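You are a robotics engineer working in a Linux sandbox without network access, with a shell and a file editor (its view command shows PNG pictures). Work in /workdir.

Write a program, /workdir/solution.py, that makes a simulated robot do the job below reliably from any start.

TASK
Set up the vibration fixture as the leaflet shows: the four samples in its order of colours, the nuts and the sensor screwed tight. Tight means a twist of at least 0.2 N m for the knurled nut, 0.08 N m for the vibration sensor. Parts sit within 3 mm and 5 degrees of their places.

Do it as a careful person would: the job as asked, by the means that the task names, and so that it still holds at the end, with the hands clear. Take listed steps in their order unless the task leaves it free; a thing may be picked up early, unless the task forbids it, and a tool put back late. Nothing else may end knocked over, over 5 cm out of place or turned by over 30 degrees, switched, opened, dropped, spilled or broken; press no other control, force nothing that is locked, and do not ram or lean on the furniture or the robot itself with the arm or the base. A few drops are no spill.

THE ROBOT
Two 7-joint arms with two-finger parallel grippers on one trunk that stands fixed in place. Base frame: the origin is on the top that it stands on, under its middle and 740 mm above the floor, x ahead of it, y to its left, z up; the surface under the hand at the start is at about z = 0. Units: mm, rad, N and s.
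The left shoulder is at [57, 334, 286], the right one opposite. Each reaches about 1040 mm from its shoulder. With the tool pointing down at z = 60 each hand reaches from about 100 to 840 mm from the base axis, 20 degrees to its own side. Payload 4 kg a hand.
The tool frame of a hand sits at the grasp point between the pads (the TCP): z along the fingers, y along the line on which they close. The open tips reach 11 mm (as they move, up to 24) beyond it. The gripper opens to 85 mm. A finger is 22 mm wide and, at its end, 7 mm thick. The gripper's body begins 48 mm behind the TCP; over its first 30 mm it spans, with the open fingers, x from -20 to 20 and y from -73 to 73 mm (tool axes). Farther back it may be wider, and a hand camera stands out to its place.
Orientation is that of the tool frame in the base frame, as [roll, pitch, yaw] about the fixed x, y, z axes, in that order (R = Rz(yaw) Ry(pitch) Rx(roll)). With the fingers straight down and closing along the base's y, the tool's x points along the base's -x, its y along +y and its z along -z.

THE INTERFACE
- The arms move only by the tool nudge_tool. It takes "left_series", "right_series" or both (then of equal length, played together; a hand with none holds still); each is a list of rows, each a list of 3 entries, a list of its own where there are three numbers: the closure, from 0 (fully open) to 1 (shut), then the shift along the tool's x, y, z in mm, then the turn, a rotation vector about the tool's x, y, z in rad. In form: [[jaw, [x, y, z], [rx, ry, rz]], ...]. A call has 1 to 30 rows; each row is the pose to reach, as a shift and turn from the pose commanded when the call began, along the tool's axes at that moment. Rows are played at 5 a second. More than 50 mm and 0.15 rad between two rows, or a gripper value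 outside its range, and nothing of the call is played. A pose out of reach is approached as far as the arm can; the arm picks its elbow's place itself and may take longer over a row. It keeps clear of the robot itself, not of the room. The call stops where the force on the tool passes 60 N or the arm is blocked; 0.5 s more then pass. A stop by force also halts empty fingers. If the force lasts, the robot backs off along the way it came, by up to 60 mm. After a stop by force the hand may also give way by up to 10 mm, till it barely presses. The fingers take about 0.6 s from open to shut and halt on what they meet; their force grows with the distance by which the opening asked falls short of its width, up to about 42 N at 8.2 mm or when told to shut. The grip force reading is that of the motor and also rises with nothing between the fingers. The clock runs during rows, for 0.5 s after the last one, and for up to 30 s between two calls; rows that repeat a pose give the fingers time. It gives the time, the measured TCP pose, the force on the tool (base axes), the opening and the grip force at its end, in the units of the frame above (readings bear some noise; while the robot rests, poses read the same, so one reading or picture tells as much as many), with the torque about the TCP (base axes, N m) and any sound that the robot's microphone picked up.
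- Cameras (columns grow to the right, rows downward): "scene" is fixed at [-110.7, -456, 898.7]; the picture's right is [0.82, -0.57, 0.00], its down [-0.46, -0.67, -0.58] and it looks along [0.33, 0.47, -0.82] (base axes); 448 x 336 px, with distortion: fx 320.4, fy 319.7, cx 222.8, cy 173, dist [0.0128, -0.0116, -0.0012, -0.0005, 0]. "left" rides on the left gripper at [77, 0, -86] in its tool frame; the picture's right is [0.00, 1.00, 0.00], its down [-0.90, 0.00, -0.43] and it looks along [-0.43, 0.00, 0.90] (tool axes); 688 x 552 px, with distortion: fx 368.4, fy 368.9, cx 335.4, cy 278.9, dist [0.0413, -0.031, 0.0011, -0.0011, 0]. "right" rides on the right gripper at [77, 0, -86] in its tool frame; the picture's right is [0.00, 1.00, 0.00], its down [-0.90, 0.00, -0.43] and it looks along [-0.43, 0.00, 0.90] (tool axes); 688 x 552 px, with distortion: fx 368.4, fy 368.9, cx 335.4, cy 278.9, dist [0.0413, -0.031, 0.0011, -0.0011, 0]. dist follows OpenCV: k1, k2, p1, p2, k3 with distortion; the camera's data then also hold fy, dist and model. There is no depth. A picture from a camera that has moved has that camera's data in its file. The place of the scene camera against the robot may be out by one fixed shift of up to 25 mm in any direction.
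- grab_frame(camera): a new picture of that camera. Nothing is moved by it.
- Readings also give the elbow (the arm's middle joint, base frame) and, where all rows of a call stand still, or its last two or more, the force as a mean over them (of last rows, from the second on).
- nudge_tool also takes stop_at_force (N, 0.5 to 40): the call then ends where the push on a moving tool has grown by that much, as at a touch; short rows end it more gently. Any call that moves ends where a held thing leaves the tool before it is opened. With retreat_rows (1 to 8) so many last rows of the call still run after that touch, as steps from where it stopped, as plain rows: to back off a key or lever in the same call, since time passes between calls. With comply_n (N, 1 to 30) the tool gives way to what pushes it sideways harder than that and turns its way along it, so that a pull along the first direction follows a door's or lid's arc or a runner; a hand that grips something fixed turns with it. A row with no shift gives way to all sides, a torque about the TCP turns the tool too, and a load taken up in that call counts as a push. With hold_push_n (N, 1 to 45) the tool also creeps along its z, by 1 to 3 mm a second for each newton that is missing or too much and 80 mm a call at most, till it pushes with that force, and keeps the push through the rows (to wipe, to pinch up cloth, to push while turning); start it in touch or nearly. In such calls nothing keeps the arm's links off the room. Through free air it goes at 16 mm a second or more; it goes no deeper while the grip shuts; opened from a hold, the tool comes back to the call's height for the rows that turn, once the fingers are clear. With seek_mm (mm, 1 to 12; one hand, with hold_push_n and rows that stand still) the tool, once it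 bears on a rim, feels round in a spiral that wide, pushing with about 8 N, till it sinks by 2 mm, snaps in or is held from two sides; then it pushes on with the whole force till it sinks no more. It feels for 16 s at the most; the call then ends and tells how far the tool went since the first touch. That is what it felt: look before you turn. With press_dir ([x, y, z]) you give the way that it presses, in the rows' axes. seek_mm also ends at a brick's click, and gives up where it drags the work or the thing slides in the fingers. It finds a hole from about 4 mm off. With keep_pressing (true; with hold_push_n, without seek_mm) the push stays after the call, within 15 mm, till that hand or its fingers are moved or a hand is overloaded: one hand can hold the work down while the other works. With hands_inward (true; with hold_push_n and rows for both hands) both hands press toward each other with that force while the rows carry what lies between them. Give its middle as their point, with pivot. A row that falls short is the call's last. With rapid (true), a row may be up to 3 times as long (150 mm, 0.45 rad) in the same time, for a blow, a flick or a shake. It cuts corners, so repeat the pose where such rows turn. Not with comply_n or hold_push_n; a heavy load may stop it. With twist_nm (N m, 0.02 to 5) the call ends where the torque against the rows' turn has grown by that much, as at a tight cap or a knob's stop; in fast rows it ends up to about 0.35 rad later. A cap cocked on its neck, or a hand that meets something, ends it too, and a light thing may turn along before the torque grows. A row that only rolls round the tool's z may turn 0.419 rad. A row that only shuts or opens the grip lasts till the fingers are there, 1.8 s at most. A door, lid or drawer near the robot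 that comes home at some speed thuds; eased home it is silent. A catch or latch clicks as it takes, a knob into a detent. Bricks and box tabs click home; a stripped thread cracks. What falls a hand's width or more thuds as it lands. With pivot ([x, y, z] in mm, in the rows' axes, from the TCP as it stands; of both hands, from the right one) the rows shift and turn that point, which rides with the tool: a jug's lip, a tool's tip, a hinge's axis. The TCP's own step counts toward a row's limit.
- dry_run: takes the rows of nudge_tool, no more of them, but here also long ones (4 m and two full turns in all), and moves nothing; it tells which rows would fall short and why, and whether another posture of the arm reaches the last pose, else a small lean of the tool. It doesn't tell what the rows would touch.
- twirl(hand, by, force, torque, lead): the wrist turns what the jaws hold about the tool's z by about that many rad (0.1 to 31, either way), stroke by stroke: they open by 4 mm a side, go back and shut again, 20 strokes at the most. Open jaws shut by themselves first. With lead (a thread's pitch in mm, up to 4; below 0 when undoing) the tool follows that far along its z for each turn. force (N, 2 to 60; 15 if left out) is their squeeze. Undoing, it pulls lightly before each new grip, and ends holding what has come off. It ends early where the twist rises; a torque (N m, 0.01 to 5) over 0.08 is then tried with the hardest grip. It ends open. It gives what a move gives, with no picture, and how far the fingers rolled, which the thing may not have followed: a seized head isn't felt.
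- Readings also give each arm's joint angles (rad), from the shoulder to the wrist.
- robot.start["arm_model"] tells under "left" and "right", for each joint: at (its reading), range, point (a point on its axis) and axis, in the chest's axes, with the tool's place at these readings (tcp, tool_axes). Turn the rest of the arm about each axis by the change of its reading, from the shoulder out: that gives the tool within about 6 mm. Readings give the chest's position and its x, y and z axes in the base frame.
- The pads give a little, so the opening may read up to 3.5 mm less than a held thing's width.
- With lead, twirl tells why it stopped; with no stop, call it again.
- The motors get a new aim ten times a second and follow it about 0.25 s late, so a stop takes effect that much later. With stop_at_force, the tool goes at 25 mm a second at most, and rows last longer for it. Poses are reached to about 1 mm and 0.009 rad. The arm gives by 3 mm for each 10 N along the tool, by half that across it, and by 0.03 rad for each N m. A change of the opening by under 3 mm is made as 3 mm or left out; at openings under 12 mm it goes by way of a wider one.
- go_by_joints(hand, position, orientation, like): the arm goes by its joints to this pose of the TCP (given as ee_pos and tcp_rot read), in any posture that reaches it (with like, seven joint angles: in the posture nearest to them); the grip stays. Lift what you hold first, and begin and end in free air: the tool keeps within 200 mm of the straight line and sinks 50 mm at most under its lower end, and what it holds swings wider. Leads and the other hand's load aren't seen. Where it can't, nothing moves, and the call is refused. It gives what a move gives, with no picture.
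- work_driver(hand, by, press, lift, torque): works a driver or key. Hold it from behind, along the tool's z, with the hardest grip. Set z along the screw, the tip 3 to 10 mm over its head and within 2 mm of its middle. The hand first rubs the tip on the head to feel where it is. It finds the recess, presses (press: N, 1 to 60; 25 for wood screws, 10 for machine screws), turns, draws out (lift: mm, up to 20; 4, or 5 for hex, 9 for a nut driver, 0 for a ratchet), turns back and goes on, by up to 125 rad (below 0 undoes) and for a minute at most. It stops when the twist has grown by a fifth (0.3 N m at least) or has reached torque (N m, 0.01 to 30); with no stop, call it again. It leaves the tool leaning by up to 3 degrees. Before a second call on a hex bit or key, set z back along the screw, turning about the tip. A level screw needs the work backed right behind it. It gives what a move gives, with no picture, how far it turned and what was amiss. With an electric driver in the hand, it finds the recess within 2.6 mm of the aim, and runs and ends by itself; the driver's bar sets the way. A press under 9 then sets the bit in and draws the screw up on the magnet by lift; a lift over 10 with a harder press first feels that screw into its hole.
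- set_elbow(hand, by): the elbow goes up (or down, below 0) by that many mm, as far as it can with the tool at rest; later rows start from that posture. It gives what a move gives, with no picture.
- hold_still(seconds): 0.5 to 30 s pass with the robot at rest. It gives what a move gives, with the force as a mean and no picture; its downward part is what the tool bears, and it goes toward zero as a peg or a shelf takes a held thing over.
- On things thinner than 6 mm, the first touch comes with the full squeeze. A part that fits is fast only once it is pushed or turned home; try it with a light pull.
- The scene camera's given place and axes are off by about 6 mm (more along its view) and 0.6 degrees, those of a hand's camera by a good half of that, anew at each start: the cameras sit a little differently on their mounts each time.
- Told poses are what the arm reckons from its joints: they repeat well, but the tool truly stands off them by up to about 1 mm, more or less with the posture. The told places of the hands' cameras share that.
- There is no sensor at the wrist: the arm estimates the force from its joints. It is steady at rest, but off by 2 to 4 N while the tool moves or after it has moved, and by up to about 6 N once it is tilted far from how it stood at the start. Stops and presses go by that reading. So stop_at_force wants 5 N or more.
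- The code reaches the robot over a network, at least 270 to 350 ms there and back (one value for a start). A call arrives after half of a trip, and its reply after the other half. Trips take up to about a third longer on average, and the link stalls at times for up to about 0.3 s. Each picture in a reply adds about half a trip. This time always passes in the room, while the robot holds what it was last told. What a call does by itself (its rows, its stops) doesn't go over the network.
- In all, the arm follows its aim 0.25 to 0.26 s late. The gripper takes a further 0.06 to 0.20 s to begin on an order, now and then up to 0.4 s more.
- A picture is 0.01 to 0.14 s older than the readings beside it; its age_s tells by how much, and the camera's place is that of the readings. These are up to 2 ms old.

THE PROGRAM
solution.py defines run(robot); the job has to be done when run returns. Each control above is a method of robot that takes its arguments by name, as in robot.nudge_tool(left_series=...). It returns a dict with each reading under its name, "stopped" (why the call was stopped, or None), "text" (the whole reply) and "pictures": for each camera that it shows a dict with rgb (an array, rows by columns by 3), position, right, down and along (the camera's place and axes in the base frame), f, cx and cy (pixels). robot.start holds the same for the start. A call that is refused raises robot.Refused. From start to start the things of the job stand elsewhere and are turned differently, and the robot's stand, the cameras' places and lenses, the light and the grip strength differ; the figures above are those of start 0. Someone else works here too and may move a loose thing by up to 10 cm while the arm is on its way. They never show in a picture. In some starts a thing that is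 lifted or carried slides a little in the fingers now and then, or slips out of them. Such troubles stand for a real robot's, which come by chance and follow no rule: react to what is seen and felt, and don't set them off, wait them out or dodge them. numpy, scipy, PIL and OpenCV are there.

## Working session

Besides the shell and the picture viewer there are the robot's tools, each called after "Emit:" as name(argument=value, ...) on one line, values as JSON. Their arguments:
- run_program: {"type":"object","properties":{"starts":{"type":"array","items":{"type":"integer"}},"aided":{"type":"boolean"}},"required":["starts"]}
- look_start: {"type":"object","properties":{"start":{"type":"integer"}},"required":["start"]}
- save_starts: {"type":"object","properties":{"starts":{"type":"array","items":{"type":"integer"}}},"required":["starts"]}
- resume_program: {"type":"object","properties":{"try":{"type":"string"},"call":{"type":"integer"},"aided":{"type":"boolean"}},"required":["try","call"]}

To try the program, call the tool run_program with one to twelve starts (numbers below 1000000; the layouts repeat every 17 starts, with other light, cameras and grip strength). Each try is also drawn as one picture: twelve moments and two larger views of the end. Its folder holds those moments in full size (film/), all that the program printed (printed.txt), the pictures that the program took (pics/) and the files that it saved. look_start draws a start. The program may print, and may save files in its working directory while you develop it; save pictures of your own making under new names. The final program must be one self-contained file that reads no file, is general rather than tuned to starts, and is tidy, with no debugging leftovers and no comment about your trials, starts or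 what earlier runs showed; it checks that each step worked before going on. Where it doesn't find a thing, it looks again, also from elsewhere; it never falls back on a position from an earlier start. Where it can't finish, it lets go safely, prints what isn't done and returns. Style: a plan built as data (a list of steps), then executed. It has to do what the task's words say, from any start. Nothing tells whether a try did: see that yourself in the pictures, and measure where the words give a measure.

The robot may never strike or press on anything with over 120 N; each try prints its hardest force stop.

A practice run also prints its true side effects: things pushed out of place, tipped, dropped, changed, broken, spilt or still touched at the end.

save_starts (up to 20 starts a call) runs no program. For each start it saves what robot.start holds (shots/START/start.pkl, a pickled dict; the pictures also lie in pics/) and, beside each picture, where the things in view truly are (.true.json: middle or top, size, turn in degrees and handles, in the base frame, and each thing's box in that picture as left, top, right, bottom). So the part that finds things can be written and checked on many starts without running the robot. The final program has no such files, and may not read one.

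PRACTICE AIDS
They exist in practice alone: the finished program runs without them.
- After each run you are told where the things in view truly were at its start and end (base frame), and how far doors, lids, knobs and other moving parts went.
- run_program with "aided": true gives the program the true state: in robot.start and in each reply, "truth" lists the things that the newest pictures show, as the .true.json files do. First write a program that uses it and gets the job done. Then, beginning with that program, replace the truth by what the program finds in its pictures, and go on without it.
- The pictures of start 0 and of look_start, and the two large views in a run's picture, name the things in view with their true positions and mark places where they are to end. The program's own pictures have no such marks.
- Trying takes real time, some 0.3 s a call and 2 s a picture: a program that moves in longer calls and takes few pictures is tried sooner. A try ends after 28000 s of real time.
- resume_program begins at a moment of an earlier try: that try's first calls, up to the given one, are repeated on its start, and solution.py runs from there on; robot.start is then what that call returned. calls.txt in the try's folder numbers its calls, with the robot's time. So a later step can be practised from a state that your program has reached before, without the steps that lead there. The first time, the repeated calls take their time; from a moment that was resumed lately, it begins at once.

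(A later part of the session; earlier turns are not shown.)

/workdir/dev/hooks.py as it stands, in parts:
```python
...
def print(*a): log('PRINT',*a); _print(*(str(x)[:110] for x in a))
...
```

```bash
cd /workdir && cat dev/src/i_job.py; cat dev/hooks.py dev/x_steps.py dev/x_rare.py dev/ed.py
```

```text
# ---------------------------------------------------------------------------------------------
# Fitting parts
# ---------------------------------------------------------------------------------------------

@dataclass(eq=False)
class Seat:
    """A part's place on the fixture."""
    kind: str
    pose: np.ndarray            # in the plate's frame
    depth: float                # how far above its place the part first meets the fixture
    pitch: float = 0.0          # of its thread
    torque: float = 0.0
    base: "Seat" = None         # the part that it sits on, if that is a better guide than the plate
    part: Part = None

    def way(self, tool):
        """The poses that the tool goes through, from the seat outwards."""
        turned_on = [tool @ about(z=angle) for angle in (1.6, 0.8) if self.pitch]
        return [*turned_on, tool, shift(z=self.depth + 20) @ tool]


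def seat_in(view, seat):
    """The seat's pose as this very picture shows it."""
    arm, cell = view.arm, view.arm.cell
    screens = [] if arm.load is None else placed(view.tool @ arm.hold, arm.load.shape.boxes)
    base = seat.base and seat.base.part
    plate, support = fit_edges([view], PLATE, cell.plate, (1.2, 1.2, 0.6, 0.003, 0.003, 0.008), cell.plate[:3, :3],
                               screens + cell.part_boxes())
    plate = plate if support > 0.4 else cell.plate
    if base:
        pose, support = fit_edges([view], base.shape, plate @ seat.base.pose, (0.4, 0.4, 0.1, 0, 0, 0.02),
                                  screens=screens + cell.part_boxes(but=[base]))
        plate = pose @ inv(seat.base.pose) if support > 0.4 else plate
    return plate @ seat.pose


def offset_from_seat(view, seat, guess, spread):
    """Finds the seat's part near `guess`, a pose relative to the seat. Gives the seat's pose and that offset."""
    cell, home = view.arm.cell, seat_in(view, seat)
    pose, support = fit_edges([view], seat.part.shape, home @ guess, spread, home[:3, :3],
                              cell.screens() + cell.part_boxes(but=[seat.part]))
    if support < 0.4:
        raise Trouble(f"the {seat.kind} can't be seen in its place")
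    return home, inv(home) @ pose


def line_up(arm, seat, like):
    """Brings the held part just over its seat. Gives the tool's pose with the part at home."""
    for attempt in range(4):
        home = seat_in(look_at_load(arm), seat) @ like @ inv(arm.hold)
        distance, angle = gap(arm.hold, arm.grip.hold)
        if distance > arm.load.slack or angle > 0.2:
            raise Trouble(f"the {seat.kind} has slid in the fingers")
        error = (origin(home) - origin(arm.aim))[:2]
        arm.line(shift(z=seat.depth + 3) @ home, step=8.0)
        if attempt and norm(error) < 1:
            break
    return home


def bring(cell, seat):
    """Brings a part to just over the seat. Gives the arm, and the turn of the part that it counts on."""
    arm = fetch(cell, seat)
    like = at_seat(arm, arm.load, seat)[arm.grip].like
    arm.travel(*seat.way(cell.plate @ seat.pose @ like @ inv(arm.hold))[::-1])
    return arm, like


def leave(arm):
    """Takes the open hand up from a seat. Gives its view of it."""
    arm.rise(135)
    arm.set_opening(FULL_OPENING)
    return arm.look()


def confirm(cell, seat, views):
    """Makes sure that the part is in its seat, if need be by more looks. If it is not, it counts as lost."""
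    part = seat.part
    guess = inv(cell.plate @ seat.pose) @ part.pose
    for index in range(3):
        if index == len(views):
            views.append(cell.view_of(origin(part.pose), 200, unlike=views))
        with suppress(Trouble):
            _, offset = offset_from_seat(views[index], seat, guess, (1.5, 1.5, 0.7, 0.01, 0.01, 0.01))
            distance, angle = gap(guess, offset)
            if distance < 2.8 and angle < 0.08:
                part.fitted = True
                return
    part.lose()
    seat.part = None
    raise Trouble(f"the {seat.kind} is not in its place")


def put_in(cell, seat):
    if seat.part:
        return confirm(cell, seat, [])
    arm, like = bring(cell, seat)
    for attempt in range(5):
        home = line_up(arm, seat, like)
        arm.line(shift(z=seat.depth - 3) @ home, shift(z=-2.5) @ home, step=3.0, stop_at_force=TOUCH)
        if attempt and origin(arm.tool)[2] - origin(home)[2] >= 4:
            arm.feel_for_hole()
        if origin(arm.tool)[2] - origin(home)[2] < 4:
            break
        arm.line(shift(z=seat.depth + 8) @ home, step=5.0, stop_at_force=15)
    else:
        raise Trouble(f"the {seat.kind} does not go home")
    seat.part = arm.load
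    let_go(arm, arm.grip.width + 5)
    seat.part.pose = cell.plate @ seat.pose @ like
    confirm(cell, seat, [leave(arm)])


# ---------------------------------------------------------------------------------------------
# Screwing
# ---------------------------------------------------------------------------------------------

class Screwing:
    """A hand at a threaded part. Heights are above the seat; angles count clockwise from the hand's first pose."""

    def __init__(self, arm, seat, part, home, height):
        self.arm, self.seat, self.height, self.angle = arm, seat, height, 0.0
        self.axis, self.hold = origin(home), next(grip for grip in part.grips if grip.fits)
        self.yaw = station(arm.aim)[3]
        angles = np.arange(-22, 23) * 0.2
        tools = np.array([self.tool(angle, 0) for angle in angles])
        centres, radii = hand_balls(self.hold.width + 9)
        around = [other for other in arm.cell.parts if other.fitted] + [part]
        things = arm.cell.walls() + arm.cell.part_boxes(but=around) + arm.robot_around(at_rest=False)
        rolls = np.unwrap(postures(arm.side, tools)[0][:, len(SWIVELS) // 2, 6])
        rolls += arm.read("joint angles")[6] - rolls[22]
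        barred = angles[(clearance(apply(tools, centres), radii, things) < 6) | (np.abs(rolls) > 2.3)]
        self.last = min(barred[barred > 0], default=4.6) - 0.2
        self.first = max(max(barred[barred < 0], default=-4.6) + 0.2, self.last - 4.2)

    def tool(self, angle, height):
        above = height + origin(inv(self.hold.hold))[2]
        return shift(*self.axis) @ shift(z=above) @ pointing_down(self.yaw - angle)

    def roll(self, angle, sink=0.0, **options):
        count = int(abs(angle) / 0.38) + 1
        shares = np.r_[np.arange(1, count + 1) / count, 1][:, None]
        stopped = self.arm.play(self.arm.aim @ frame(shares * (0, 0, sink), shares * (0, 0, angle)), **options)
        self.follow(self.angle + angle / (1 + stopped))
        return stopped

    def follow(self, about_here):
        self.angle = about_here + wrap(self.yaw - station(self.arm.aim)[3] - about_here)

    def measure(self):
        home, offset = offset_from_seat(self.arm.look(), self.seat, shift(z=self.height), (0.1, 0.1, 1.5, 0, 0, 0))
        self.axis, self.height = origin(home), origin(offset)[2]
        self.seat.part.pose = self.arm.cell.plate @ self.seat.pose @ shift(z=self.height)

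    def wind_back(self):
        """Opens, turns back, and sets the hand by the part as the camera shows it now."""
        self.arm.set_opening(self.hold.width + 9)
        self.roll(self.first - self.angle)
        self.arm.ease_elbow()
        self.measure()
        if gap(self.arm.aim, self.tool(self.angle, self.height))[0] > 0.7:
            self.arm.line(self.tool(self.angle, self.height))

    def run_down(self, gap_left):
        stopped = False
        for _ in range(20):
            self.wind_back()
            if self.height < (2.5 if stopped else gap_left + 0.2):
                return
            sink = min(self.height - gap_left, (self.last - self.angle) * self.seat.pitch / (2 * PI))
            self.arm.set_opening(self.hold.width - 3)
            stopped = self.roll(2 * PI * sink / self.seat.pitch, sink, twist_nm=0.5)
            self.height -= sink
        raise Trouble(f"the {self.seat.kind} does not run down its thread")

    def twist(self, torque):
        """Turns on by one stroke. Tells whether the twist rose to this torque."""
        reply = self.arm.skill("twirl", by=min(self.last - self.first, 3.0), force=20, torque=torque,
                               lead=self.seat.pitch)
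        self.follow(self.first + 1.5)
        return "torque asked" in reply["text"]


def start_thread(cell, seat):
    arm, like = bring(cell, seat)
    for _ in range(4):
        home = line_up(arm, seat, like)
        arm.line(shift(z=seat.depth - 5) @ home, step=1.5, stop_at_force=TOUCH)
        hand = Screwing(arm, seat, arm.load, home @ arm.hold, seat.depth)
        hand.roll(hand.last, hold_push_n=TOUCH)
        hand.height = origin(arm.tool)[2] - origin(home)[2]
        if hand.height < seat.depth - 1.8 or arm.line(shift(z=10) @ arm.aim, step=1.5, stop_at_force=TOUCH + 3):
            seat.part = arm.load
            let_go(arm, arm.grip.width + 9)
            return hand
        hand.roll(-hand.angle)
    raise Trouble(f"the {seat.kind} does not take its thread")


def reach_for(cell, seat):
    """Brings an open hand round the part that is on this thread."""
    part = seat.part
    found = {arm: at_seat(arm, part, seat) for arm in cell.arms.values()}
    _, arm, grip, _ = cheapest(found, found)
    if arm is None:
        raise NoWay(f"no hand can get at the {seat.kind}")
    height = origin(inv(cell.plate @ seat.pose) @ part.pose)[2]
    tool = cell.plate @ seat.pose @ shift(z=height) @ found[arm][grip].like @ inv(grip.hold)
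    arm.travel(shift(z=35) @ tool, tool)
    arm.set_opening(grip.width + 12)
    hand = Screwing(arm, seat, part, cell.plate @ seat.pose, height)
    hand.measure()
    if arm.line(hand.tool(0, hand.height + 20), hand.tool(0, hand.height), step=5.0, stop_at_force=TOUCH + 3):
        raise Trouble(f"the fingers met something on their way to the {seat.kind}")
    return hand


def screw_on(cell, seat):
    """Starts the part on its thread and runs it down to just short of its seat."""
    hand = reach_for(cell, seat) if seat.part else start_thread(cell, seat)
    hand.run_down(0.6)
    seat.part.fitted = True
    leave(hand.arm)


def tighten(cell, seat):
    """The arm feels a twist only roughly, so the part has to stand well over its torque twice in a row.
    If the fingers keep slipping on the seated part before that, a smaller margin will do."""
    hand, stood, idle = reach_for(cell, seat), 0, 0
    hand.wind_back()
    for _ in range(12):
        before = hand.height
        stood = stood + 1 if hand.twist(1.25 * seat.torque + 0.08 if idle < 2 else seat.torque + 0.06) else 0
        hand.wind_back()
        idle = idle + 1 if before - hand.height < 0.25 * seat.pitch else 0
        if stood >= 2 and idle and hand.height < 1:
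            return leave(hand.arm)
    raise Trouble(f"the {seat.kind} does not come tight on its seat")


# ---------------------------------------------------------------------------------------------
# The job
# ---------------------------------------------------------------------------------------------

TRIES = 8


def plan(colours):
    """The leaflet's steps, each an action and the seat that it is about. A bar rocks on the samples,
    so both of its nuts are run down before either is tightened."""
    rows = (STUD_U, -STUD_U)
    saddles = [Seat("saddle", shift(u, 0, 10) @ ASIDE, STUD_TOP) for u in rows]
    samples = [Seat(f"{colour} sample", shift(0, v, 22.7), 22) for colour, v in zip(colours, VEES)]
    bars = [Seat("bar", shift(u, 0, 37.7) @ ASIDE, STUD_TOP - 31.7) for u in rows]
    nuts = [Seat("nut", shift(u, v, 51.0), STUD_TOP - 43.5, pitch=1.25, torque=0.2) for u, v in STUDS]
    block_seat = Seat("block", shift(*BLOCK_AT, 10) @ ASIDE, 12)
    sensor_seat = Seat("sensor", shift(*BLOCK_AT, 32.6), 7.4, pitch=0.8, torque=0.08, base=block_seat)
    tag_seat = Seat("tag", shift(*SLOT_AT, 22.5) @ ASIDE, 15)
    return [*((put_in, seat) for seat in saddles + samples + bars),
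            *((screw_on, seat) for seat in nuts),
            *((tighten, seat) for seat in nuts),
            (put_in, block_seat), (screw_on, sensor_seat), (tighten, sensor_seat), (put_in, tag_seat)]


def get_bearings(cell):
    """Finds the plate, calibrates the cameras, reads the leaflet and finds the parts. Gives the colours' order."""
    for arm in cell.arms.values():
        arm.rise(385)
    views = cell.find_plate()
    cell.find_leaflet(views)
    for arm in sorted(cell.arms.values(), key=lambda arm: arm.parked):
        views += cell.calibrate_camera(arm)
    colours = cell.read_leaflet(views)
    cell.search(cell.table_points(), 440, views)
    return colours


def persist(cell, action, *arguments):
    """Does something, clearing up and starting it anew after each mishap."""
    for attempt in range(TRIES):
        try:
            if attempt:
                recover(cell)
            return action(cell, *arguments)
        except Trouble as trouble:
            print(f"Mishap: {trouble}")
    raise Trouble(f"{TRIES} tries have failed")


def stand_clear(cell):
    """Lets go of whatever is held and takes the hands away."""
    with suppress(Trouble):
        recover(cell)
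    for arm in cell.arms.values():
        with suppress(Trouble):
            if arm.load is not None:
                arm.line(shift(z=-origin(arm.aim)[2]) @ arm.aim, step=5.0, stop_at_force=TOUCH)
                let_go(arm, arm.opening + 8)
                back_off(arm)
            arm.park()


def run(robot):
    cell, steps = Cell(robot), None
    try:
        steps = plan(persist(cell, get_bearings))
        while steps:
            persist(cell, *steps[0])
            steps.pop(0)
        print("The fixture is set up.")
    except Trouble as trouble:
        left = "everything" if steps is None else ", ".join(f"{action.__name__} {seat.kind}" for action, seat in steps)
        print(f"Given up, as {trouble}. Not done: {left}.")
    stand_clear(cell)


import re,time,pickle,traceback,os,base64,zlib
np.set_printoptions(precision=2,suppress=True,linewidth=200)
LOG=open('log.txt','w'); T0=time.time(); PICS=[]; NCALL=[0]; TAG_=['']; FITS=[]; CELL=[None]
_print=print
def log(*a): _print(f'[{time.time()-T0:5.0f}]',*a,file=LOG,flush=True)
def p6(T): return f"{origin(T)} {np.degrees(turn_of(T))}"
_call=Cell.call
def _logged(s,control,**k):
    t=time.time(); NCALL[0]+=1; CELL[0]=s
    opts={a:b for a,b in k.items() if 'series' not in a and a not in('like','orientation')}; n=''.join(a[0]+str(len(b)) for a,b in k.items() if 'series' in a)
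    try: r=_call(s,control,**k)
    except Trouble as e: log(NCALL[0],control,'REFUSED',e); raise
    if control=='twirl' and 'fingers rolled' not in r: log('KEYS',list(r)); r['fingers rolled']=float(re.search(r'rolled: (-?[\d.]+)',r['text'])[1])
    h='left' if 'left_series' in k or k.get('hand')=='left' else 'right'
    if control=='grab_frame':
        p=dict(r['pictures'][k['camera']],hand=k['camera'],tag=TAG_[0],call=NCALL[0],truth=r.get('truth'),mount=s.arms[k['camera']].mount if k['camera'] in SIDE else None,reading={a:b for a,b in s.reading.items() if a not in('pictures','truth')})
        p['png']=cv2.imencode('.png',p.pop('rgb'))[1]; PICS.append(p)
        log(NCALL[0],'PIC',len(PICS)-1,k['camera'])
    elif control=='dry_run':
        if 'fall short' in r['text']: log(NCALL[0],'dry',r['text'][:100])
    else:
        extra=' '.join(l for l in r['text'].split('\n') if not l.startswith(('left_','right_','chest','time_s')))[:600] if (r['stopped'] or control!='nudge_tool' or 'seek_mm' in k or 'sound' in r['text'] or 'heard' in r['text']) else ''
        extra=re.sub(r"(left|right) joints allow a turn about the tool's z of: \[[^]]*\]",'',extra).replace("left joints allow a turn about the tool's z of",'').replace("right joints allow a turn about the tool's z of",'').replace('the commanded pose now lies on the row\'s line, as far along as the tool got','')
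        log(NCALL[0],control[:5],n,opts or '',f"t={r['time_s']:.0f}",np.array(r[h+'_ee_pos']),'F',np.array(r[h+'_wrist_force']),'M',np.array(r[h+'_moment']),'w',r[h+'_grip_width'],'q',r[h+'_joint angles'] if n and int(n[1:])>6 or not n else '',extra.replace('\n',' '))
    return r
Cell.call=_logged
SHAPES={id(v):k for k,v in list(globals().items()) if isinstance(v,Shape)}
_fit=fit_edges
def fit_edges(views,shape,pose,spread,axes=np.eye(3),screens=()):
    r=_fit(views,shape,pose,spread,axes,screens)
    if len(views)==1 and TAG_[0] and getattr(views[0],'index',-1)==len(PICS)-1:
        name=SHAPES.get(id(shape),'sample'); d=r[0]@inv(pose)
        FITS.append((len(PICS)-1,name,pose,r[0],r[1],spread,axes,list(map(tuple,screens))))
        log('    fit',name,axes.T@(origin(r[0])-origin(pose)),np.degrees(axes.T@turn_of(d)),f'{r[1]:.2f}')
    return r
_look=Arm.look
def _look2(s):
    v=_look(s); v.index=len(PICS)-1; return v
Arm.look=_look2
def wrap_log(name,show=lambda *a,**k:''):
    f=globals()[name]
    def g(*a,**k):
        log('>',name,show(*a,**k))
        try: return f(*a,**k)
        except Trouble as e: log('< TROUBLE',name,e); raise
    g.__name__=name; globals()[name]=g
wrap_log('take',lambda arm,part,grip:f'{arm.side} {part.name} {origin(part.pose).round()} grip {part.grips.index(grip) if grip in part.grips else (round(grip.width,1),round(grip.cost,1))}')
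wrap_log('put_down',lambda arm,pose:p6(pose))
wrap_log('line_up'); wrap_log('recover'); wrap_log('leave'); wrap_log('confirm')
_m=Screwing.measure
def _m2(s):
    h=s.height; _m(s); log(f'  HEIGHT {h:.2f} -> {s.height:.2f} range {s.first:.1f} {s.last:.1f}')
Screwing.measure=_m2
_ev=Cell.evidence
def _ev2(c,views,part,pose):
    r=_ev(c,views,part,pose)
    if len(views)==1 and TAG_[0] and views[0].index==len(PICS)-1 and part.pose is not None: log(f'    sure {part.name} {r[0]:.2f} moved {norm(origin(r[1])-origin(part.pose)):.1f}')
    return r
Cell.evidence=_ev2
_sa=Arm.start_afresh
def _sa2(s): log('> AFRESH',s.side,s.read('joint angles')); _sa(s); log('< afresh',s.read('joint angles'))
Arm.start_afresh=_sa2
_nm=next_move
def next_move(c,seat):
    t=time.process_time(); p,m=_nm(c,seat); log(f'  move cost {m.cost:.1f} stop {m.stop is not None} {time.process_time()-t:.0f}s'); return p,m
_s=Cell.search
def _s2(c,*a):
    L=c.lost(); _s(c,*a); log('  SEARCH',[(p.name,None if p.pose is None else origin(p.pose).round().tolist()) for p in L])
Cell.search=_s2
def print(*a): log('PRINT',*a); _print(*(str(x)[:110] for x in a))
def save_pics():
    c=CELL[0]
    pickle.dump(PICS,open('pics.pkl','wb')); pickle.dump(FITS,open('fits.pkl','wb')); pickle.dump(STATES,open('states.pkl','wb'))
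    pickle.dump(dict(plate=c.plate,leaflet=c.leaflet,mounts={h:a.mount for h,a in c.arms.items()}),open('cell.pkl','wb'))
STATES={}
def dump_state(c,colours,steps,k):
    STATES[k]=dict(call=NCALL[0],k=k,colours=colours,plate=c.plate,leaflet=c.leaflet,holder=c.holder,
        arms={h:(a.mount,a.table_colour,a.closure) for h,a in c.arms.items()},
        parts=[(p.pose,p.last_seen,p.handled,p.fitted,p.seen_as is p.shape) for p in c.parts],
        seats=[None if s.part is None else c.parts.index(s.part) for _,s in steps])
def load_state(c,S):
    c.plate,c.leaflet,c.holder=S['plate'],S['leaflet'],S['holder']; NCALL[0]=S['call']
    c.working=next((a for a in c.arms.values() if not a.parked),None)
    for h,a in c.arms.items(): a.mount,a.table_colour,a.closure=S['arms'][h]
    for p,(p.pose,p.last_seen,p.handled,p.fitted,bare) in zip(c.parts,S['parts']):
        if bare: p.seen_as=p.shape
    steps=plan(S['colours'])
    for (_,s),i in zip(steps,S['seats']): s.part=None if i is None else c.parts[i]
    return S['colours'],steps,S['k']

_lal=look_at_load
def look_at_load(arm):
    try: return _lal(arm)
    finally:
        T=PICS[-1]['truth']
        if T and arm.load is not None:
            P=arm.aim@arm.hold; e=apply(P,[(arm.load.shape.corners.min(0)+arm.load.shape.corners.max(0))/2])[0]; t=min(T,key=lambda t:norm(t['centre']-e))
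            log('  HOLD',origin(arm.hold)-origin(arm.grip.hold),np.degrees(turn_of(arm.hold@inv(arm.grip.hold))),'true-est',t['name'],arm.tool[:3,:3].T@(t['centre']-e),'tilt',t['tilt'])
def run(robot):
    c=Cell(robot); CELL[0]=c
    try:
        if 'RESUME' in globals(): colours,steps,k0=load_state(c,pickle.loads(base64.b64decode(RESUME)))
        else:
            colours=persist(c,get_bearings); steps=plan(colours); k0=0
            log('plate',p6(c.plate),[p6(a.mount) for a in c.arms.values()],colours)
            for p in c.parts: log('part',p.name,None if p.pose is None else origin(p.pose).round())
        for k,(action,seat) in list(enumerate(steps))[k0:globals().get('LAST',99)]:
            dump_state(c,colours,steps,k); TAG_[0]=f'{k} {seat.kind}'; log('=== STEP',k,seat.kind,'call',NCALL[0])
            persist(c,action,seat); save_pics()
        dump_state(c,colours,steps,k+1); print('ALL DONE'); log('=== END')
        if globals().get('EXTRA'):
            for a,s in steps:
                if a is tighten: persist(c,a,s)
        stand_clear(c)
    except Exception as e:
        log(traceback.format_exc()); print('FAIL',TAG_[0],repr(e))
    finally: save_pics()
def truth_of(c,name):
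    key={'saddle':'saddle','bar':'clamp','nut':'nut','block':'block','tag':'lot tag','sensor':'vibration'}.get(name,name.split()[0])
    return [(t['centre'],t['tilt'],t['yaw']) for t in PICS[-1]['truth'] or [] if key in t['name']]
_lu=line_up; BIAS=[]
def line_up(arm,seat,like):
    home=_lu(arm,seat,like)
    if BIAS:
        b=BIAS.pop(0); home=shift(*b)@home; arm.line(shift(z=seat.depth+3)@home); log('BIAS',b)
    return home
def drop(c,seat,R):
    arm=fetch(c,seat); part=arm.load
    d=origin(arm.aim)-origin(c.plate); a=np.arctan2(d[1],d[0])+R.choice((-1,1))*1.5
    arm.line(shift(z=12)@arm.aim)
    part.last_seen=origin(arm.aim@arm.hold); arm.load=None
    arm.closure=max(0,1-(arm.grip.width+25)/85)
    with suppress(Trouble): arm.line(shift(45*np.cos(a),45*np.sin(a),25)@arm.aim@about(y=R.normal(0,0.15)),step=12.0)
    back_off(arm); log('DROPPED',part.name,part.last_seen)
    return part
def run(robot):
    c=Cell(robot); CELL[0]=c; R=np.random.default_rng(int(abs(robot.start['right_ee_pos'][0])*10))
    try:
        colours=persist(c,get_bearings); steps=plan(colours)
        for k in (19,8,17,16,2,0,8,17,6):
            seat=steps[k][1]; dump_state(c,colours,steps,k); TAG_[0]=f'{k} {seat.kind}'; log('=== STEP',k,seat.kind,'call',NCALL[0])
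            try:
                part=persist(c,drop,seat,R)
                c.search_nearby(); log('AFTER',part.name,None if part.pose is None else (origin(part.pose),np.degrees(np.arccos(part.pose[2,2]))),truth_of(c,part.name))
                others=[p for p in c.parts if p.name==part.name and p is not part and p.pose is not None]
                if k==19:
                    BIAS[:]=[(1.8,1.5),(1.8,1.5)]; persist(c,put_in,seat)
                else:
                    for p in others: p.fitted=True
                    try: arm=persist(c,fetch,seat)
                    finally:
                        for p in others: p.fitted=False
                    put_aside(arm)
                print('OK',seat.kind)
            except Trouble as e:
                print('FAILED',seat.kind,e)
                for arm in c.arms.values():
                    if arm.load is not None: let_go(arm,85)
                recover(c)
            save_pics()
    except Exception as e:
        log(traceback.format_exc()); print('FAIL',TAG_[0],repr(e))
    finally: save_pics()
def sub(f,a,b,cnt=1):
    f=[x for x in __import__('glob').glob(f'/workdir/dev/src/{f}_*.py')][0] if len(f)==1 else f
    s=open(f).read(); assert a in s,(f,a); open(f,'w').write(s.replace(a,b,cnt))
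def between(f,a,b,new):
    f=[x for x in __import__('glob').glob(f'/workdir/dev/src/{f}_*.py')][0] if len(f)==1 else f
    s=open(f).read(); i=s.index(a); j=s.index(b,i+1) if b else len(s); open(f,'w').write(s[:i]+new+s[j:])
```

```bash
cd /workdir && ls runs; du -sh runs; df -h . | tail -1; cat dev/lib.py; cat dev/sf.py dev/sf2.py dev/resume.py; grep -n "HOLD\|TROUBLE\|STEP\|PRINT" runs/017_start8/log.txt | head -60
```

```text
013_start0
013_start12
013_start4
013_start7
014_start10
014_start12
014_start14
014_start15
014_start16
014_start2
014_start3
014_start4
014_start6
014_start7
014_start8
014_start9
015_start15
015_start2
015_start3
015_start8
016_start15
017_start15
017_start16
017_start2
017_start3
017_start7
017_start8
3.2G	runs
/dev/vda        252G  4.6G   77G   6% /
import glob,pickle,sys,json,time
for f in sorted(glob.glob('/workdir/dev/src/[a-d]*.py')): exec(compile(open(f).read(),f,'exec'))
from PIL import Image,ImageDraw
np.set_printoptions(precision=2,suppress=True,linewidth=200)
class A:
    def __init__(s,side,m=np.zeros(6)): s.side=side; s.mount=frame(m[:3],m[3:6]); s.table_colour=None
def mkview(p,arms,screens=[]):
    h=p['hand'];r=p['reading']
    v=View(p,arms[h],frame(r[h+'_ee_pos'],Rotation.from_euler('xyz',r[h+'_tcp_rot']).as_rotvec()),r[h+'_grip_width'],screens); v.tag=p.get('tag'); return v
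def overlay(v,shape,pose,size=480,pad=1.15,gamma=1,centre=None,half=None,draw=True,text=''):
    pts,_=shape.outline(apply(inv(pose),[v.eye])[0]); pts=apply(pose,pts); u=v.project(pts); ok=v.shows(pts)
    c=(u.min(0)+u.max(0))/2 if centre is None else v.project(np.array(centre,float)); h=int(max(np.ptp(u,axis=0))/2*pad)+3 if half is None else half
    x0,y0=int(c[0])-h,int(c[1])-h; z=size/(2*h)
    im=Image.fromarray((255*(v.rgb/255.)**gamma).astype(np.uint8)).crop((x0,y0,x0+2*h,y0+2*h)).resize((size,size),Image.BICUBIC); d=ImageDraw.Draw(im)
    if draw:
        for x,y in (u[ok]-[x0,y0]+.5)*z: d.ellipse((x-1,y-1,x+1,y+1),fill=(255,0,255))
    d.text((3,3),text,fill=(255,0,0))
    return im
def sheet(ims,out,cols):
    w,h=ims[0].size; W=Image.new('RGB',(w*cols,h*((len(ims)+cols-1)//cols)))
    for i,im in enumerate(ims): W.paste(im,((i%cols)*w,(i//cols)*h))
    W.save(out)
def truth_pose(t):
    n=t['name']; c=np.array(t['centre']); y=np.radians(t['yaw'])
    if 'mated' in n: return sample_shape(n.split()[0]), shift(c[0],c[1],13.5)@about(z=y+PI/2)
    if n=='vee saddle': return SADDLE, shift(*c)@about(z=y)
    if n=='clamp bar': return BAR, shift(*c)@about(z=y)
    if n=='knurled nut': return NUT, shift(c[0],c[1],7.5)
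    if n=='sensor block': return BLOCK, shift(c[0],c[1],10)@about(z=y)
    if n=='lot tag': return TAG, shift(c[0],c[1],30.5)@about(z=y)
    if n=='tag holder': return HOLDER, shift(c[0],c[1],0)@about(z=y)
    if n=='leaflet': return LEAFLET, shift(c[0],c[1],0)@about(z=y+PI/2)@shift(-96)
    if n=='vibration sensor': return SENSOR, shift(c[0],c[1],9.5)@about(z=y)@about(y=PI/2)@shift(z=-3.5)
def start_views(k):
    st=pickle.load(open(f'/workdir/shots/{k}/start.pkl','rb'))
    arms={h:A(h) for h in SIDE}
    V=[mkview(dict(st['pictures'][h],hand=h,reading=st),arms) for h in SIDE]
    T={}
    for h in('left','right','scene'):
        for t in json.load(open(f'/workdir/shots/{k}/pics/000_{h}.true.json'))['things']: T[t['name'],tuple(t['centre'])]=t
    return V,list(T.values())
for f in sorted(glob.glob('/workdir/dev/src/[e-z]*.py')): exec(compile(open(f).read(),f,'exec'))
def load_pics(run):
    P=pickle.load(open(f'/workdir/runs/{run}/pics.pkl','rb'))
    for p in P:
        if 'png' in p: p['rgb']=cv2.imdecode(p['png'],cv2.IMREAD_UNCHANGED)
    return P
class Fake:
    class Refused(Exception): pass
    def __init__(s,r): s.start=r
def load_cell(run,index=-1):
    P=load_pics(run); d=pickle.load(open(f'/workdir/runs/{run}/cell.pkl','rb'))
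    c=Cell(Fake(P[index]['reading'])); c.plate,c.leaflet=d['plate'],d['leaflet']; V=[]
    for h,m in d['mounts'].items(): c.arms[h].mount=m
    for p in P:
        if p['hand']=='scene': V.append(None); continue
        c.reading=p['reading']; a=c.arms[p['hand']]
        v=View(p,a,a.tool,a.opening,a.robot_around(at_rest=False)+a.links()[:2]); v.tag=p['tag']; v.reading=p['reading']; v.call=p['call']; v.truth=p['truth']; V.append(v)
    c.reading=P[index]['reading']
    c.truth=list({(t['name'],tuple(np.round(np.array(t['centre'])/8))):t for p in P for t in p['truth'] or []}.values())
    return c,V
def topmap(c,V,step=2.5):
    u,v=np.mgrid[560:-520:-step,800:-800:-step]; P=apply(c.plate,np.c_[u.ravel(),v.ravel(),np.full(u.size,-18.)])
    acc=np.zeros(u.shape+(3,)); W=np.zeros(u.shape)
    for w in V:
        px=w.project(P).reshape(u.shape+(2,)); ok=(px>3).all(-1)&(px<(684,548)).all(-1)
        d=norm(P-w.eye,axis=1).reshape(u.shape); wt=ok*read_at(w.sight(0,placed(c.leaflet,LEAFLET_STAND[:1])),px)*((w.eye[2]/d)**8*(300/d)**2)
        acc+=wt[...,None]*read_at(w.rgb,px); W+=wt
    im=Image.fromarray((acc/(W[...,None]+1e-9)).astype(np.uint8)); d=ImageDraw.Draw(im)
    (f,r),(b,l)=TABLE_AREA; d.rectangle([(800-l)/step,(560-b)/step,(800-r)/step,(560-f)/step],outline='red')
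    return im
NAMES={'vee saddle':'saddle','clamp bar':'bar','knurled nut':'nut','sensor block':'block','lot tag':'tag','vibration sensor':'sensor'}
def nm(t): return NAMES.get(t['name'],t['name'].replace('mated pair','sample'))
def truth_cell(k):
    V,T=start_views(k); st=pickle.load(open(f'/workdir/shots/{k}/start.pkl','rb'))
    c=Cell(Fake(st)); x,y,a={2:(249,-200,0),8:(250,100,0),15:(200,-130,0),6:(318,105,-45),16:(318,105,-45)}.get(k,(300,50,0))
    c.plate=shift(x,y,18)@about(z=np.radians(a)); c.leaflet=c.plate@shift(175,100,-18)
    for t in T:
        if t['name']=='leaflet': c.leaflet=truth_pose(t)[1]
        p=next((p for p in c.parts if p.name==nm(t) and p.pose is None),None)
        if p and all(q.pose is None or norm(origin(q.pose)-t['centre'])>12 for q in c.parts): p.pose=truth_pose(t)[1]
    return c
def draw_cell(c,s=0.55):
    im=Image.new('RGB',(int(1200*s),int(950*s)),'white'); d=ImageDraw.Draw(im)
    px=lambda P:np.c_[600-P[:,1],750-P[:,0]]*s
    def poly(P,col): d.polygon([tuple(q) for q in cv2.convexHull(px(P).astype(np.float32))[:,0]],outline=col)
    for b in c.screens()+MAST+column('left')+column('right'):
        a=np.arange(16)*PI/8; P=apply(b.pose,np.array(list(itertools.product((-1,1),repeat=3)))*b.half)
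        poly((P[:,None]+b.radius*np.c_[np.cos(a),np.sin(a),0*a]).reshape(-1,3),'grey')
    for p in c.parts:
        if p.pose is not None:
            for so in p.seen_as.solids: poly(apply(p.pose,so.points),{'steel':'purple','grey':'black','white':'cyan','yellow':'orange',None:'black'}.get(so.look,so.look))
    return im
def show_fits(run,idx,out='dev/m1.png',cols=3,scale=1.0):
    P=load_pics(run); F=pickle.load(open(f'/workdir/runs/{run}/fits.pkl','rb')); ims=[]
    for i in idx:
        p=P[i]; a=A(p['hand']); a.mount=p['mount']; v=mkview(p,{p['hand']:a})
        im=Image.fromarray(v.rgb).resize((int(688*scale),int(552*scale)),Image.BICUBIC); d=ImageDraw.Draw(im)
        for k,name,p0,p1,su,spread,axes,scr in F:
            if k==i:
                sh=globals().get(name) if name!='sample' else sample_shape('red')
                pts=apply(p1,sh.outline(apply(inv(p1),[v.eye])[0])[0]); pts=pts[v.shows(pts,[Box(*b) for b in scr])]
                for x,y in (v.project(pts)+.5)*scale: d.point((x,y),fill=(255,0,255) if name!='PLATE' else (0,200,0))
        im=im.rotate(180); ImageDraw.Draw(im).text((3,3),f'{i} {p["tag"]}',fill='red'); ims.append(im)
    sheet(ims,out,cols)
def state_cell(run,k=0):
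    S=pickle.load(open(f'/workdir/runs/{run}/states.pkl','rb'))[k]; P=load_pics(run)
    c=Cell(Fake(min(P,key=lambda p:abs(p['call']-S['call']))['reading']))
    c.plate,c.leaflet,c.holder=S['plate'],S['leaflet'],S['holder']
    for h,a in c.arms.items(): a.mount,a.table_colour,a.closure=S['arms'][h]
    for p,(p.pose,p.last_seen,p.handled,p.fitted,bare) in zip(c.parts,S['parts']):
        if bare: p.seen_as=p.shape
    return c
exec(open('dev/lib.py').read())
idx=[int(a) for a in sys.argv[2:]]; n=len(idx)
show_fits(sys.argv[1],idx,cols=min(n,3) if n<=9 else 4,scale=1.0 if n<=6 else 0.7 if n<=9 else 0.6)
exec(open('dev/lib.py').read())
ims=[]
for arg in sys.argv[1:]:
    run,i=arg.split(':'); i=int(i); P=load_pics(run); F=pickle.load(open(f'/workdir/runs/{run}/fits.pkl','rb'))
    p=P[i]; a=A(p['hand']); a.mount=p['mount']; v=mkview(p,{p['hand']:a})
    k,name,p0,p1,su,*_=[f for f in F if f[0]==i and f[1]!='PLATE'][-1]
    sh=globals().get(name) if name!='sample' else sample_shape('red')
    u=v.project(apply(p1,sh.corners)); u=u[(u>0).all(1)&(u<(688,552)).all(1)]; c=(u.min(0)+u.max(0))/2; h=int(np.ptp(u,axis=0).max()/2)+15
    im=Image.fromarray((255*(v.rgb/255.)**0.7).astype(np.uint8)).crop((int(c[0])-h,int(c[1])-h,int(c[0])+h,int(c[1])+h)).resize((620,620),Image.BICUBIC); d=ImageDraw.Draw(im)
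    pts=apply(p1,sh.outline(apply(inv(p1),[v.eye])[0])[0]); pts=pts[v.shows(pts)]
    for x,y in (v.project(pts)+.5-c.astype(int)+h)*310/h: d.ellipse((x-1,y-1,x+1,y+1),fill=(255,0,255))
    d.text((3,3),f'{arg} {su:.2f}',fill='red'); ims.append(im)
sheet(ims,'dev/m1.png',min(3,len(ims)))
import sys,pickle,base64
S=pickle.load(open(f'/workdir/runs/{sys.argv[1]}/states.pkl','rb'))[int(sys.argv[2])]
open('/workdir/dev/resume_data.py','w').write(f'RESUME={base64.b64encode(pickle.dumps(S))!r}\nLAST={sys.argv[3] if len(sys.argv)>3 else 99}\n'); print('resume at call',S['call'])
86:[  236] === STEP 0 saddle call 89
106:[  277]   HOLD [-0.36  0.22  0.02] [-0.03 -0.21  0.21] true-est vee saddle [-0.27  0.19 -0.57] tilt 0
112:[  284]   HOLD [-0.39  0.21  0.08] [-0.02 -0.34  0.18] true-est vee saddle [ 0.24  0.39 -0.29] tilt 0
118:[  287]   HOLD [-0.38  0.19  0.11] [-0.01 -0.36  0.18] true-est vee saddle [ 0.1   0.53 -0.26] tilt 0
131:[  301] === STEP 1 saddle call 112
152:[  322]   HOLD [0.35 0.23 0.22] [ 0.01 -0.32  0.04] true-est vee saddle [-0.09 -0.05 -0.34] tilt 0
160:[  340]   HOLD [0.27 0.22 0.24] [ 0.04 -0.38  0.03] true-est vee saddle [ 0.35  0.62 -0.33] tilt 0
166:[  343]   HOLD [0.24 0.14 0.23] [ 0.05 -0.44  0.08] true-est vee saddle [ 0.3  -0.15  0.26] tilt 0
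179:[  355] === STEP 2 red sample call 139
198:[  371]   HOLD [0.01 0.29 0.71] [0.04 0.15 0.13] true-est red mated pair [-0.13 -0.63 -0.01] tilt 0
204:[  378]   HOLD [ 3.63  0.16 -0.15] [0.04 0.67 0.01] true-est red mated pair [-2.15 -0.43  3.73] tilt 1
216:[  380]   HOLD [ 3.75  0.22 -0.16] [ 0.04  0.81 -0.01] true-est red mated pair [-2.88 -0.27  3.21] tilt 1
240:[  406] < TROUBLE confirm the red sample is not in its place
241:[  406] PRINT Mishap: the red sample is not in its place
370:[  694] PRINT Mishap: no red sample is to be found
484:[  936] PRINT Mishap: no red sample is to be found
605:[ 1190] PRINT Mishap: no red sample is to be found
710:[ 1401] PRINT Mishap: no red sample is to be found
822:[ 1624] PRINT Mishap: no red sample is to be found
927:[ 1837] PRINT Mishap: no red sample is to be found
1027:[ 2048] PRINT Mishap: no red sample is to be found
1036:[ 2048] PRINT FAIL 2 red sample Trouble('8 tries have failed')
```

```bash
cd /workdir && sed -n 179,245p runs/017_start8/log.txt | cut -c1-230; grep -h "HOLD" runs/01[3-7]*/log.txt | awk '{print}' | python3 -c "
import sys,re,numpy as np
for l in sys.stdin:
    m=re.findall(r'\[([^]]*)\]',l)
    h,r,e=[np.array(x.split(),float) for x in m[1:4]]
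    if np.linalg.norm(h)>2 or np.linalg.norm(e)>2: print(l.strip()[8:150])
" | head -80
```

```text
[  355] === STEP 2 red sample call 139
[  356]   move cost 1.1 stop False 1s
[  356] > take left red sample [  43. -131.   13.] grip 2
[  360] 141 nudge l22  t=341 [  59.2 -132.2   97. ] F [-1.5  0.3  2.3] M [-0.02 -0.01 -0.08] w 85.2 q [1.332, 0.761, -0.272, 1.513, 0.066, 1.094, -0.75] 
[  361] 142 nudge l1  t=342 [  51.8 -142.7   95.1] F [-1.3 -0.4  1. ] M [ 0.14 -0.08 -0.15] w 85.2 q  
[  361] 143 PIC 32 left
[  362]     fit sample [ 0.04 -0.32  0.  ] [ 0.    0.   -0.12] 0.84
[  362]     sure red sample 0.77 moved 0.3
[  362]     fit sample [-1.52 -0.32  0.  ] [ 0.    0.   -0.55] 0.82
[  362]     sure red sample 0.76 moved 0.3
[  363] 144 nudge l2  t=344 [  51.8 -142.7   95.2] F [-1.2 -0.4  0.9] M [ 0.14 -0.08 -0.16] w 42.4 q  
[  365] 145 nudge l14 {'stop_at_force': 10.0} t=348 [  46.2 -133.8   33.1] F [-2.5  2.1  1.3] M [-0.25 -0.59  0.19] w 42.4 q [1.342, 0.873, -0.286, 1.546, 0.096, 0.955, -0.675] 
[  366] 146 PIC 33 left
[  366]     fit sample [-0.12  0.02 -0.16] [0.   0.   0.07] 0.79
[  368] 147 nudge l2  t=350 [  46.3 -133.9   33.5] F [-2.5  1.9  1.6] M [-0.26 -0.58  0.19] w 26.8 q  
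[  370] 148 nudge l6  t=352 [  52.4 -142.5   96.2] F [ 1.  -1.6  0. ] M [ 0.26  0.15 -0.14] w 26.8 q  
[  371] 149 PIC 34 left
[  371]     fit sample [-0.07  0.29 -0.03] [-0.01  0.15 -0.14] 0.72
[  371]     fit sample [ 0.06  0.3  -0.17] [-0.01  0.08 -0.14] 0.71
[  371]   HOLD [0.01 0.29 0.71] [0.04 0.15 0.13] true-est red mated pair [-0.13 -0.63 -0.01] tilt 0
[  376] 151 nudge l19  t=358 [256.7 162.3 102.8] F [-1.3  0.9  2.4] M [-0.15 -0.23  0.14] w 26.8 q [0.501, 0.401, -0.054, 2.211, -0.164, 0.756, -0.417] 
[  376] > line_up 
[  378] 152 PIC 35 left
[  378]     fit sample [-3.72 -0.13 -0.08] [-0.03  0.52  0.12] 0.67
[  378]     fit sample [-0.11 -0.   -2.65] [-0.02 -0.2   0.12] 0.62
[  378]   HOLD [ 3.63  0.16 -0.15] [0.04 0.67 0.01] true-est red mated pair [-2.15 -0.43  3.73] tilt 1
[  378]     fit PLATE [-0.12  0.18 -0.05] [ 0.11 -0.09  0.01] 0.70
[  379] 153 nudge l3  t=360 [251.2 163.4  85.7] F [ 0.8 -0.3  1.9] M [ 0.08 -0.11  0.12] w 26.8 q  
[  380] 154 PIC 36 left
[  380]     fit sample [-0.11  0.06 -0.03] [-0.01  0.13  0.02] 0.64
[  380]     fit sample [ 0.09  0.04 -0.3 ] [-0.02  0.07 -0.01] 0.66
[  380]     fit sample [0.11 0.05 3.67] [-0.02  0.07 -0.  ] 0.66
[  380]     fit sample [0.12 0.06 3.2 ] [-0.02  4.89 -0.1 ] 0.49
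[  380]     fit sample [0.07 0.04 3.67] [-0.02 -5.56  0.01] 0.67
[  380]     fit sample [0.04 0.26 4.97] [ 0.   -0.33 -0.07] 0.34
[  380]     fit sample [0.01 0.   2.83] [-0.03 -2.94  0.08] 0.31
[  380]     fit sample [ 0.    0.06 -0.01] [ 0.04  2.61 -0.15] 0.42
[  380]   HOLD [ 3.75  0.22 -0.16] [ 0.04  0.81 -0.01] true-est red mated pair [-2.88 -0.27  3.21] tilt 1
[  380]     fit PLATE [ 0.01 -0.07 -0.16] [ 0.1  -0.1  -0.02] 0.69
[  382] 155 nudge l1  t=362 [251.5 163.4  86.7] F [-0.8 -0.2  1.6] M [ 0.12 -0.31 -0.05] w 26.8 q  
[  385] 156 nudge l10 {'stop_at_force': 7.0} t=365 [250.4 163.6  63.4] F [-0.5  0.   0.3] M [ 0.02 -0.19  0.09] w 26.8 q [0.494, 0.503, -0.068, 2.264, -0.187, 0.606, -0.391]  stopped in row 10 (left hand): the force on the tool ch
[  386] 157 nudge l2  t=366 [250.4 163.6  63.4] F [-0.5 -0.2  0.7] M [ 0.01 -0.2   0.1 ] w 32.0 q  
[  386] > leave 
[  387] 158 nudge l3 {'stop_at_force': 15} t=368 [250.7 163.   77.8] F [-1.   0.3  1.5] M [-0.03 -0.26 -0.13] w 32.0 q  
[  389] 159 nudge l3  t=369 [251.  163.4 136.1] F [0.1 0.  0.6] M [ 0.02 -0.05 -0.1 ] w 32.0 q  
[  390] 160 nudge l2  t=371 [251.2 163.2 135.3] F [0.3 0.5 0.9] M [-0.1  -0.01 -0.06] w 85.2 q  
[  391] 161 PIC 37 left
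[  391] > confirm 
[  391]     fit PLATE [-0.29  0.12  0.  ] [ 0.08 -0.1   0.01] 0.72
[  391]     fit sample [-3.63  0.25  0.95] [-0.06 -0.   -0.04] 0.78
[  395] 163 nudge l22  t=377 [292.  186.6 136.2] F [ 1.1 -0.9  1.4] M [ 0.07  0.03 -0.09] w 85.2 q [-0.211, 0.421, -0.689, 2.147, 0.049, 0.833, 2.016] 
[  395] 164 nudge l1  t=378 [293.8 188.2 136.5] F [-1.4 -1.1  2.9] M [ 0.15 -0.28 -0.04] w 85.2 q  
[  396] 165 PIC 38 left
[  396]     fit PLATE [0.14 0.29 0.43] [-0.06 -0.05  0.03] 0.96
[  397]     fit sample [-4.52  0.29  0.2 ] [-0.1  -0.16 -0.04] 0.99
[  400] 167 nudge l15  t=383 [289.1 720.3 412.9] F [0.6 0.1 2. ] M [0.06 0.03 0.01] w 85.2 q [-1.086, 0.342, -0.07, 1.103, 0.024, 1.695, 2.168] 
[  404] 169 nudge r22  t=389 [335.5  58.3 409.6] F [0.4 0.9 0.2] M [-0.15 -0.01  0.05] w 85.2 q [0.721, 0.445, -0.133, 0.993, -0.197, 1.759, 1.618] 
[  405] 170 nudge r9  t=392 [294.1 136.6 137.3] F [1.5 0.3 1.1] M [-0.07 -0.04  0.  ] w 85.2 q [0.838, 0.691, -0.168, 1.487, -0.208, 1.004, 1.765] 
[  406] 171 PIC 39 right
[  406]     fit PLATE [-0.05  0.29  0.3 ] [-0.09 -0.04  0.06] 0.95
[  406]     fit sample [-4.5   0.26  0.21] [-0.07 -0.19 -0.09] 0.99
[  406] < TROUBLE confirm the red sample is not in its place
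[  406] PRINT Mishap: the red sample is not in its place
[  406] > recover 
[  408] 173 nudge r3  t=395 [362.9 184.5 236.3] F [0.7 0.4 0.6] M [-0.12  0.05 -0.2 ] w 85.2 q  
[  409] 174 PIC 40 right
[  413] 176 nudge r20  t=401 [132.2 177.8 241.5] F [-0.3  1.5 -0.1] M [ 0.05 -0.14 -0.26] w 85.2 q [1.682, 0.548, 0.433, 1.367, -0.234, 1.274, -0.712] 
  HOLD [ 0.16 -0.74  2.42] [-0.05 -0.73  0.16] true-est vee saddle [ 0.34  0.77 -0.01] tilt 1
  HOLD [-0.18 -0.86  2.42] [-0.04 -0.51  0.2 ] true-est vee saddle [0.26 1.15 0.39] tilt 1
  HOLD [-1.55  0.04  4.06] [0.04 2.21 0.07] true-est vee saddle [ 0.41 -0.17 -4.09] tilt 1
  HOLD [-0.81 -0.04  4.2 ] [0.04 3.   0.09] true-est vee saddle [ 1.19 -0.17 -4.71] tilt 2
  HOLD [-0.15 -0.48  1.9 ] [ 0.   -0.8  -0.14] true-est green mated pair [ 1.11  0.49 -1.74] tilt 0
  HOLD [ 0.32 -0.2   2.08] [-0.01  0.87 -0.01] true-est green mated pair [0.08 0.45 0.62] tilt 1
  HOLD [ 0.21 -0.65  2.04] [-0.03  0.08 -0.04] true-est green mated pair [0.14 0.06 0.07] tilt 1Traceback (most recent call last):
  File "<string>", line 5, in <module>
    h,r,e=[np.array(x.split(),float) for x in m[1:4]]
    ^^^^^
ValueError: not enough values to unpack (expected 3, got 2)
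```

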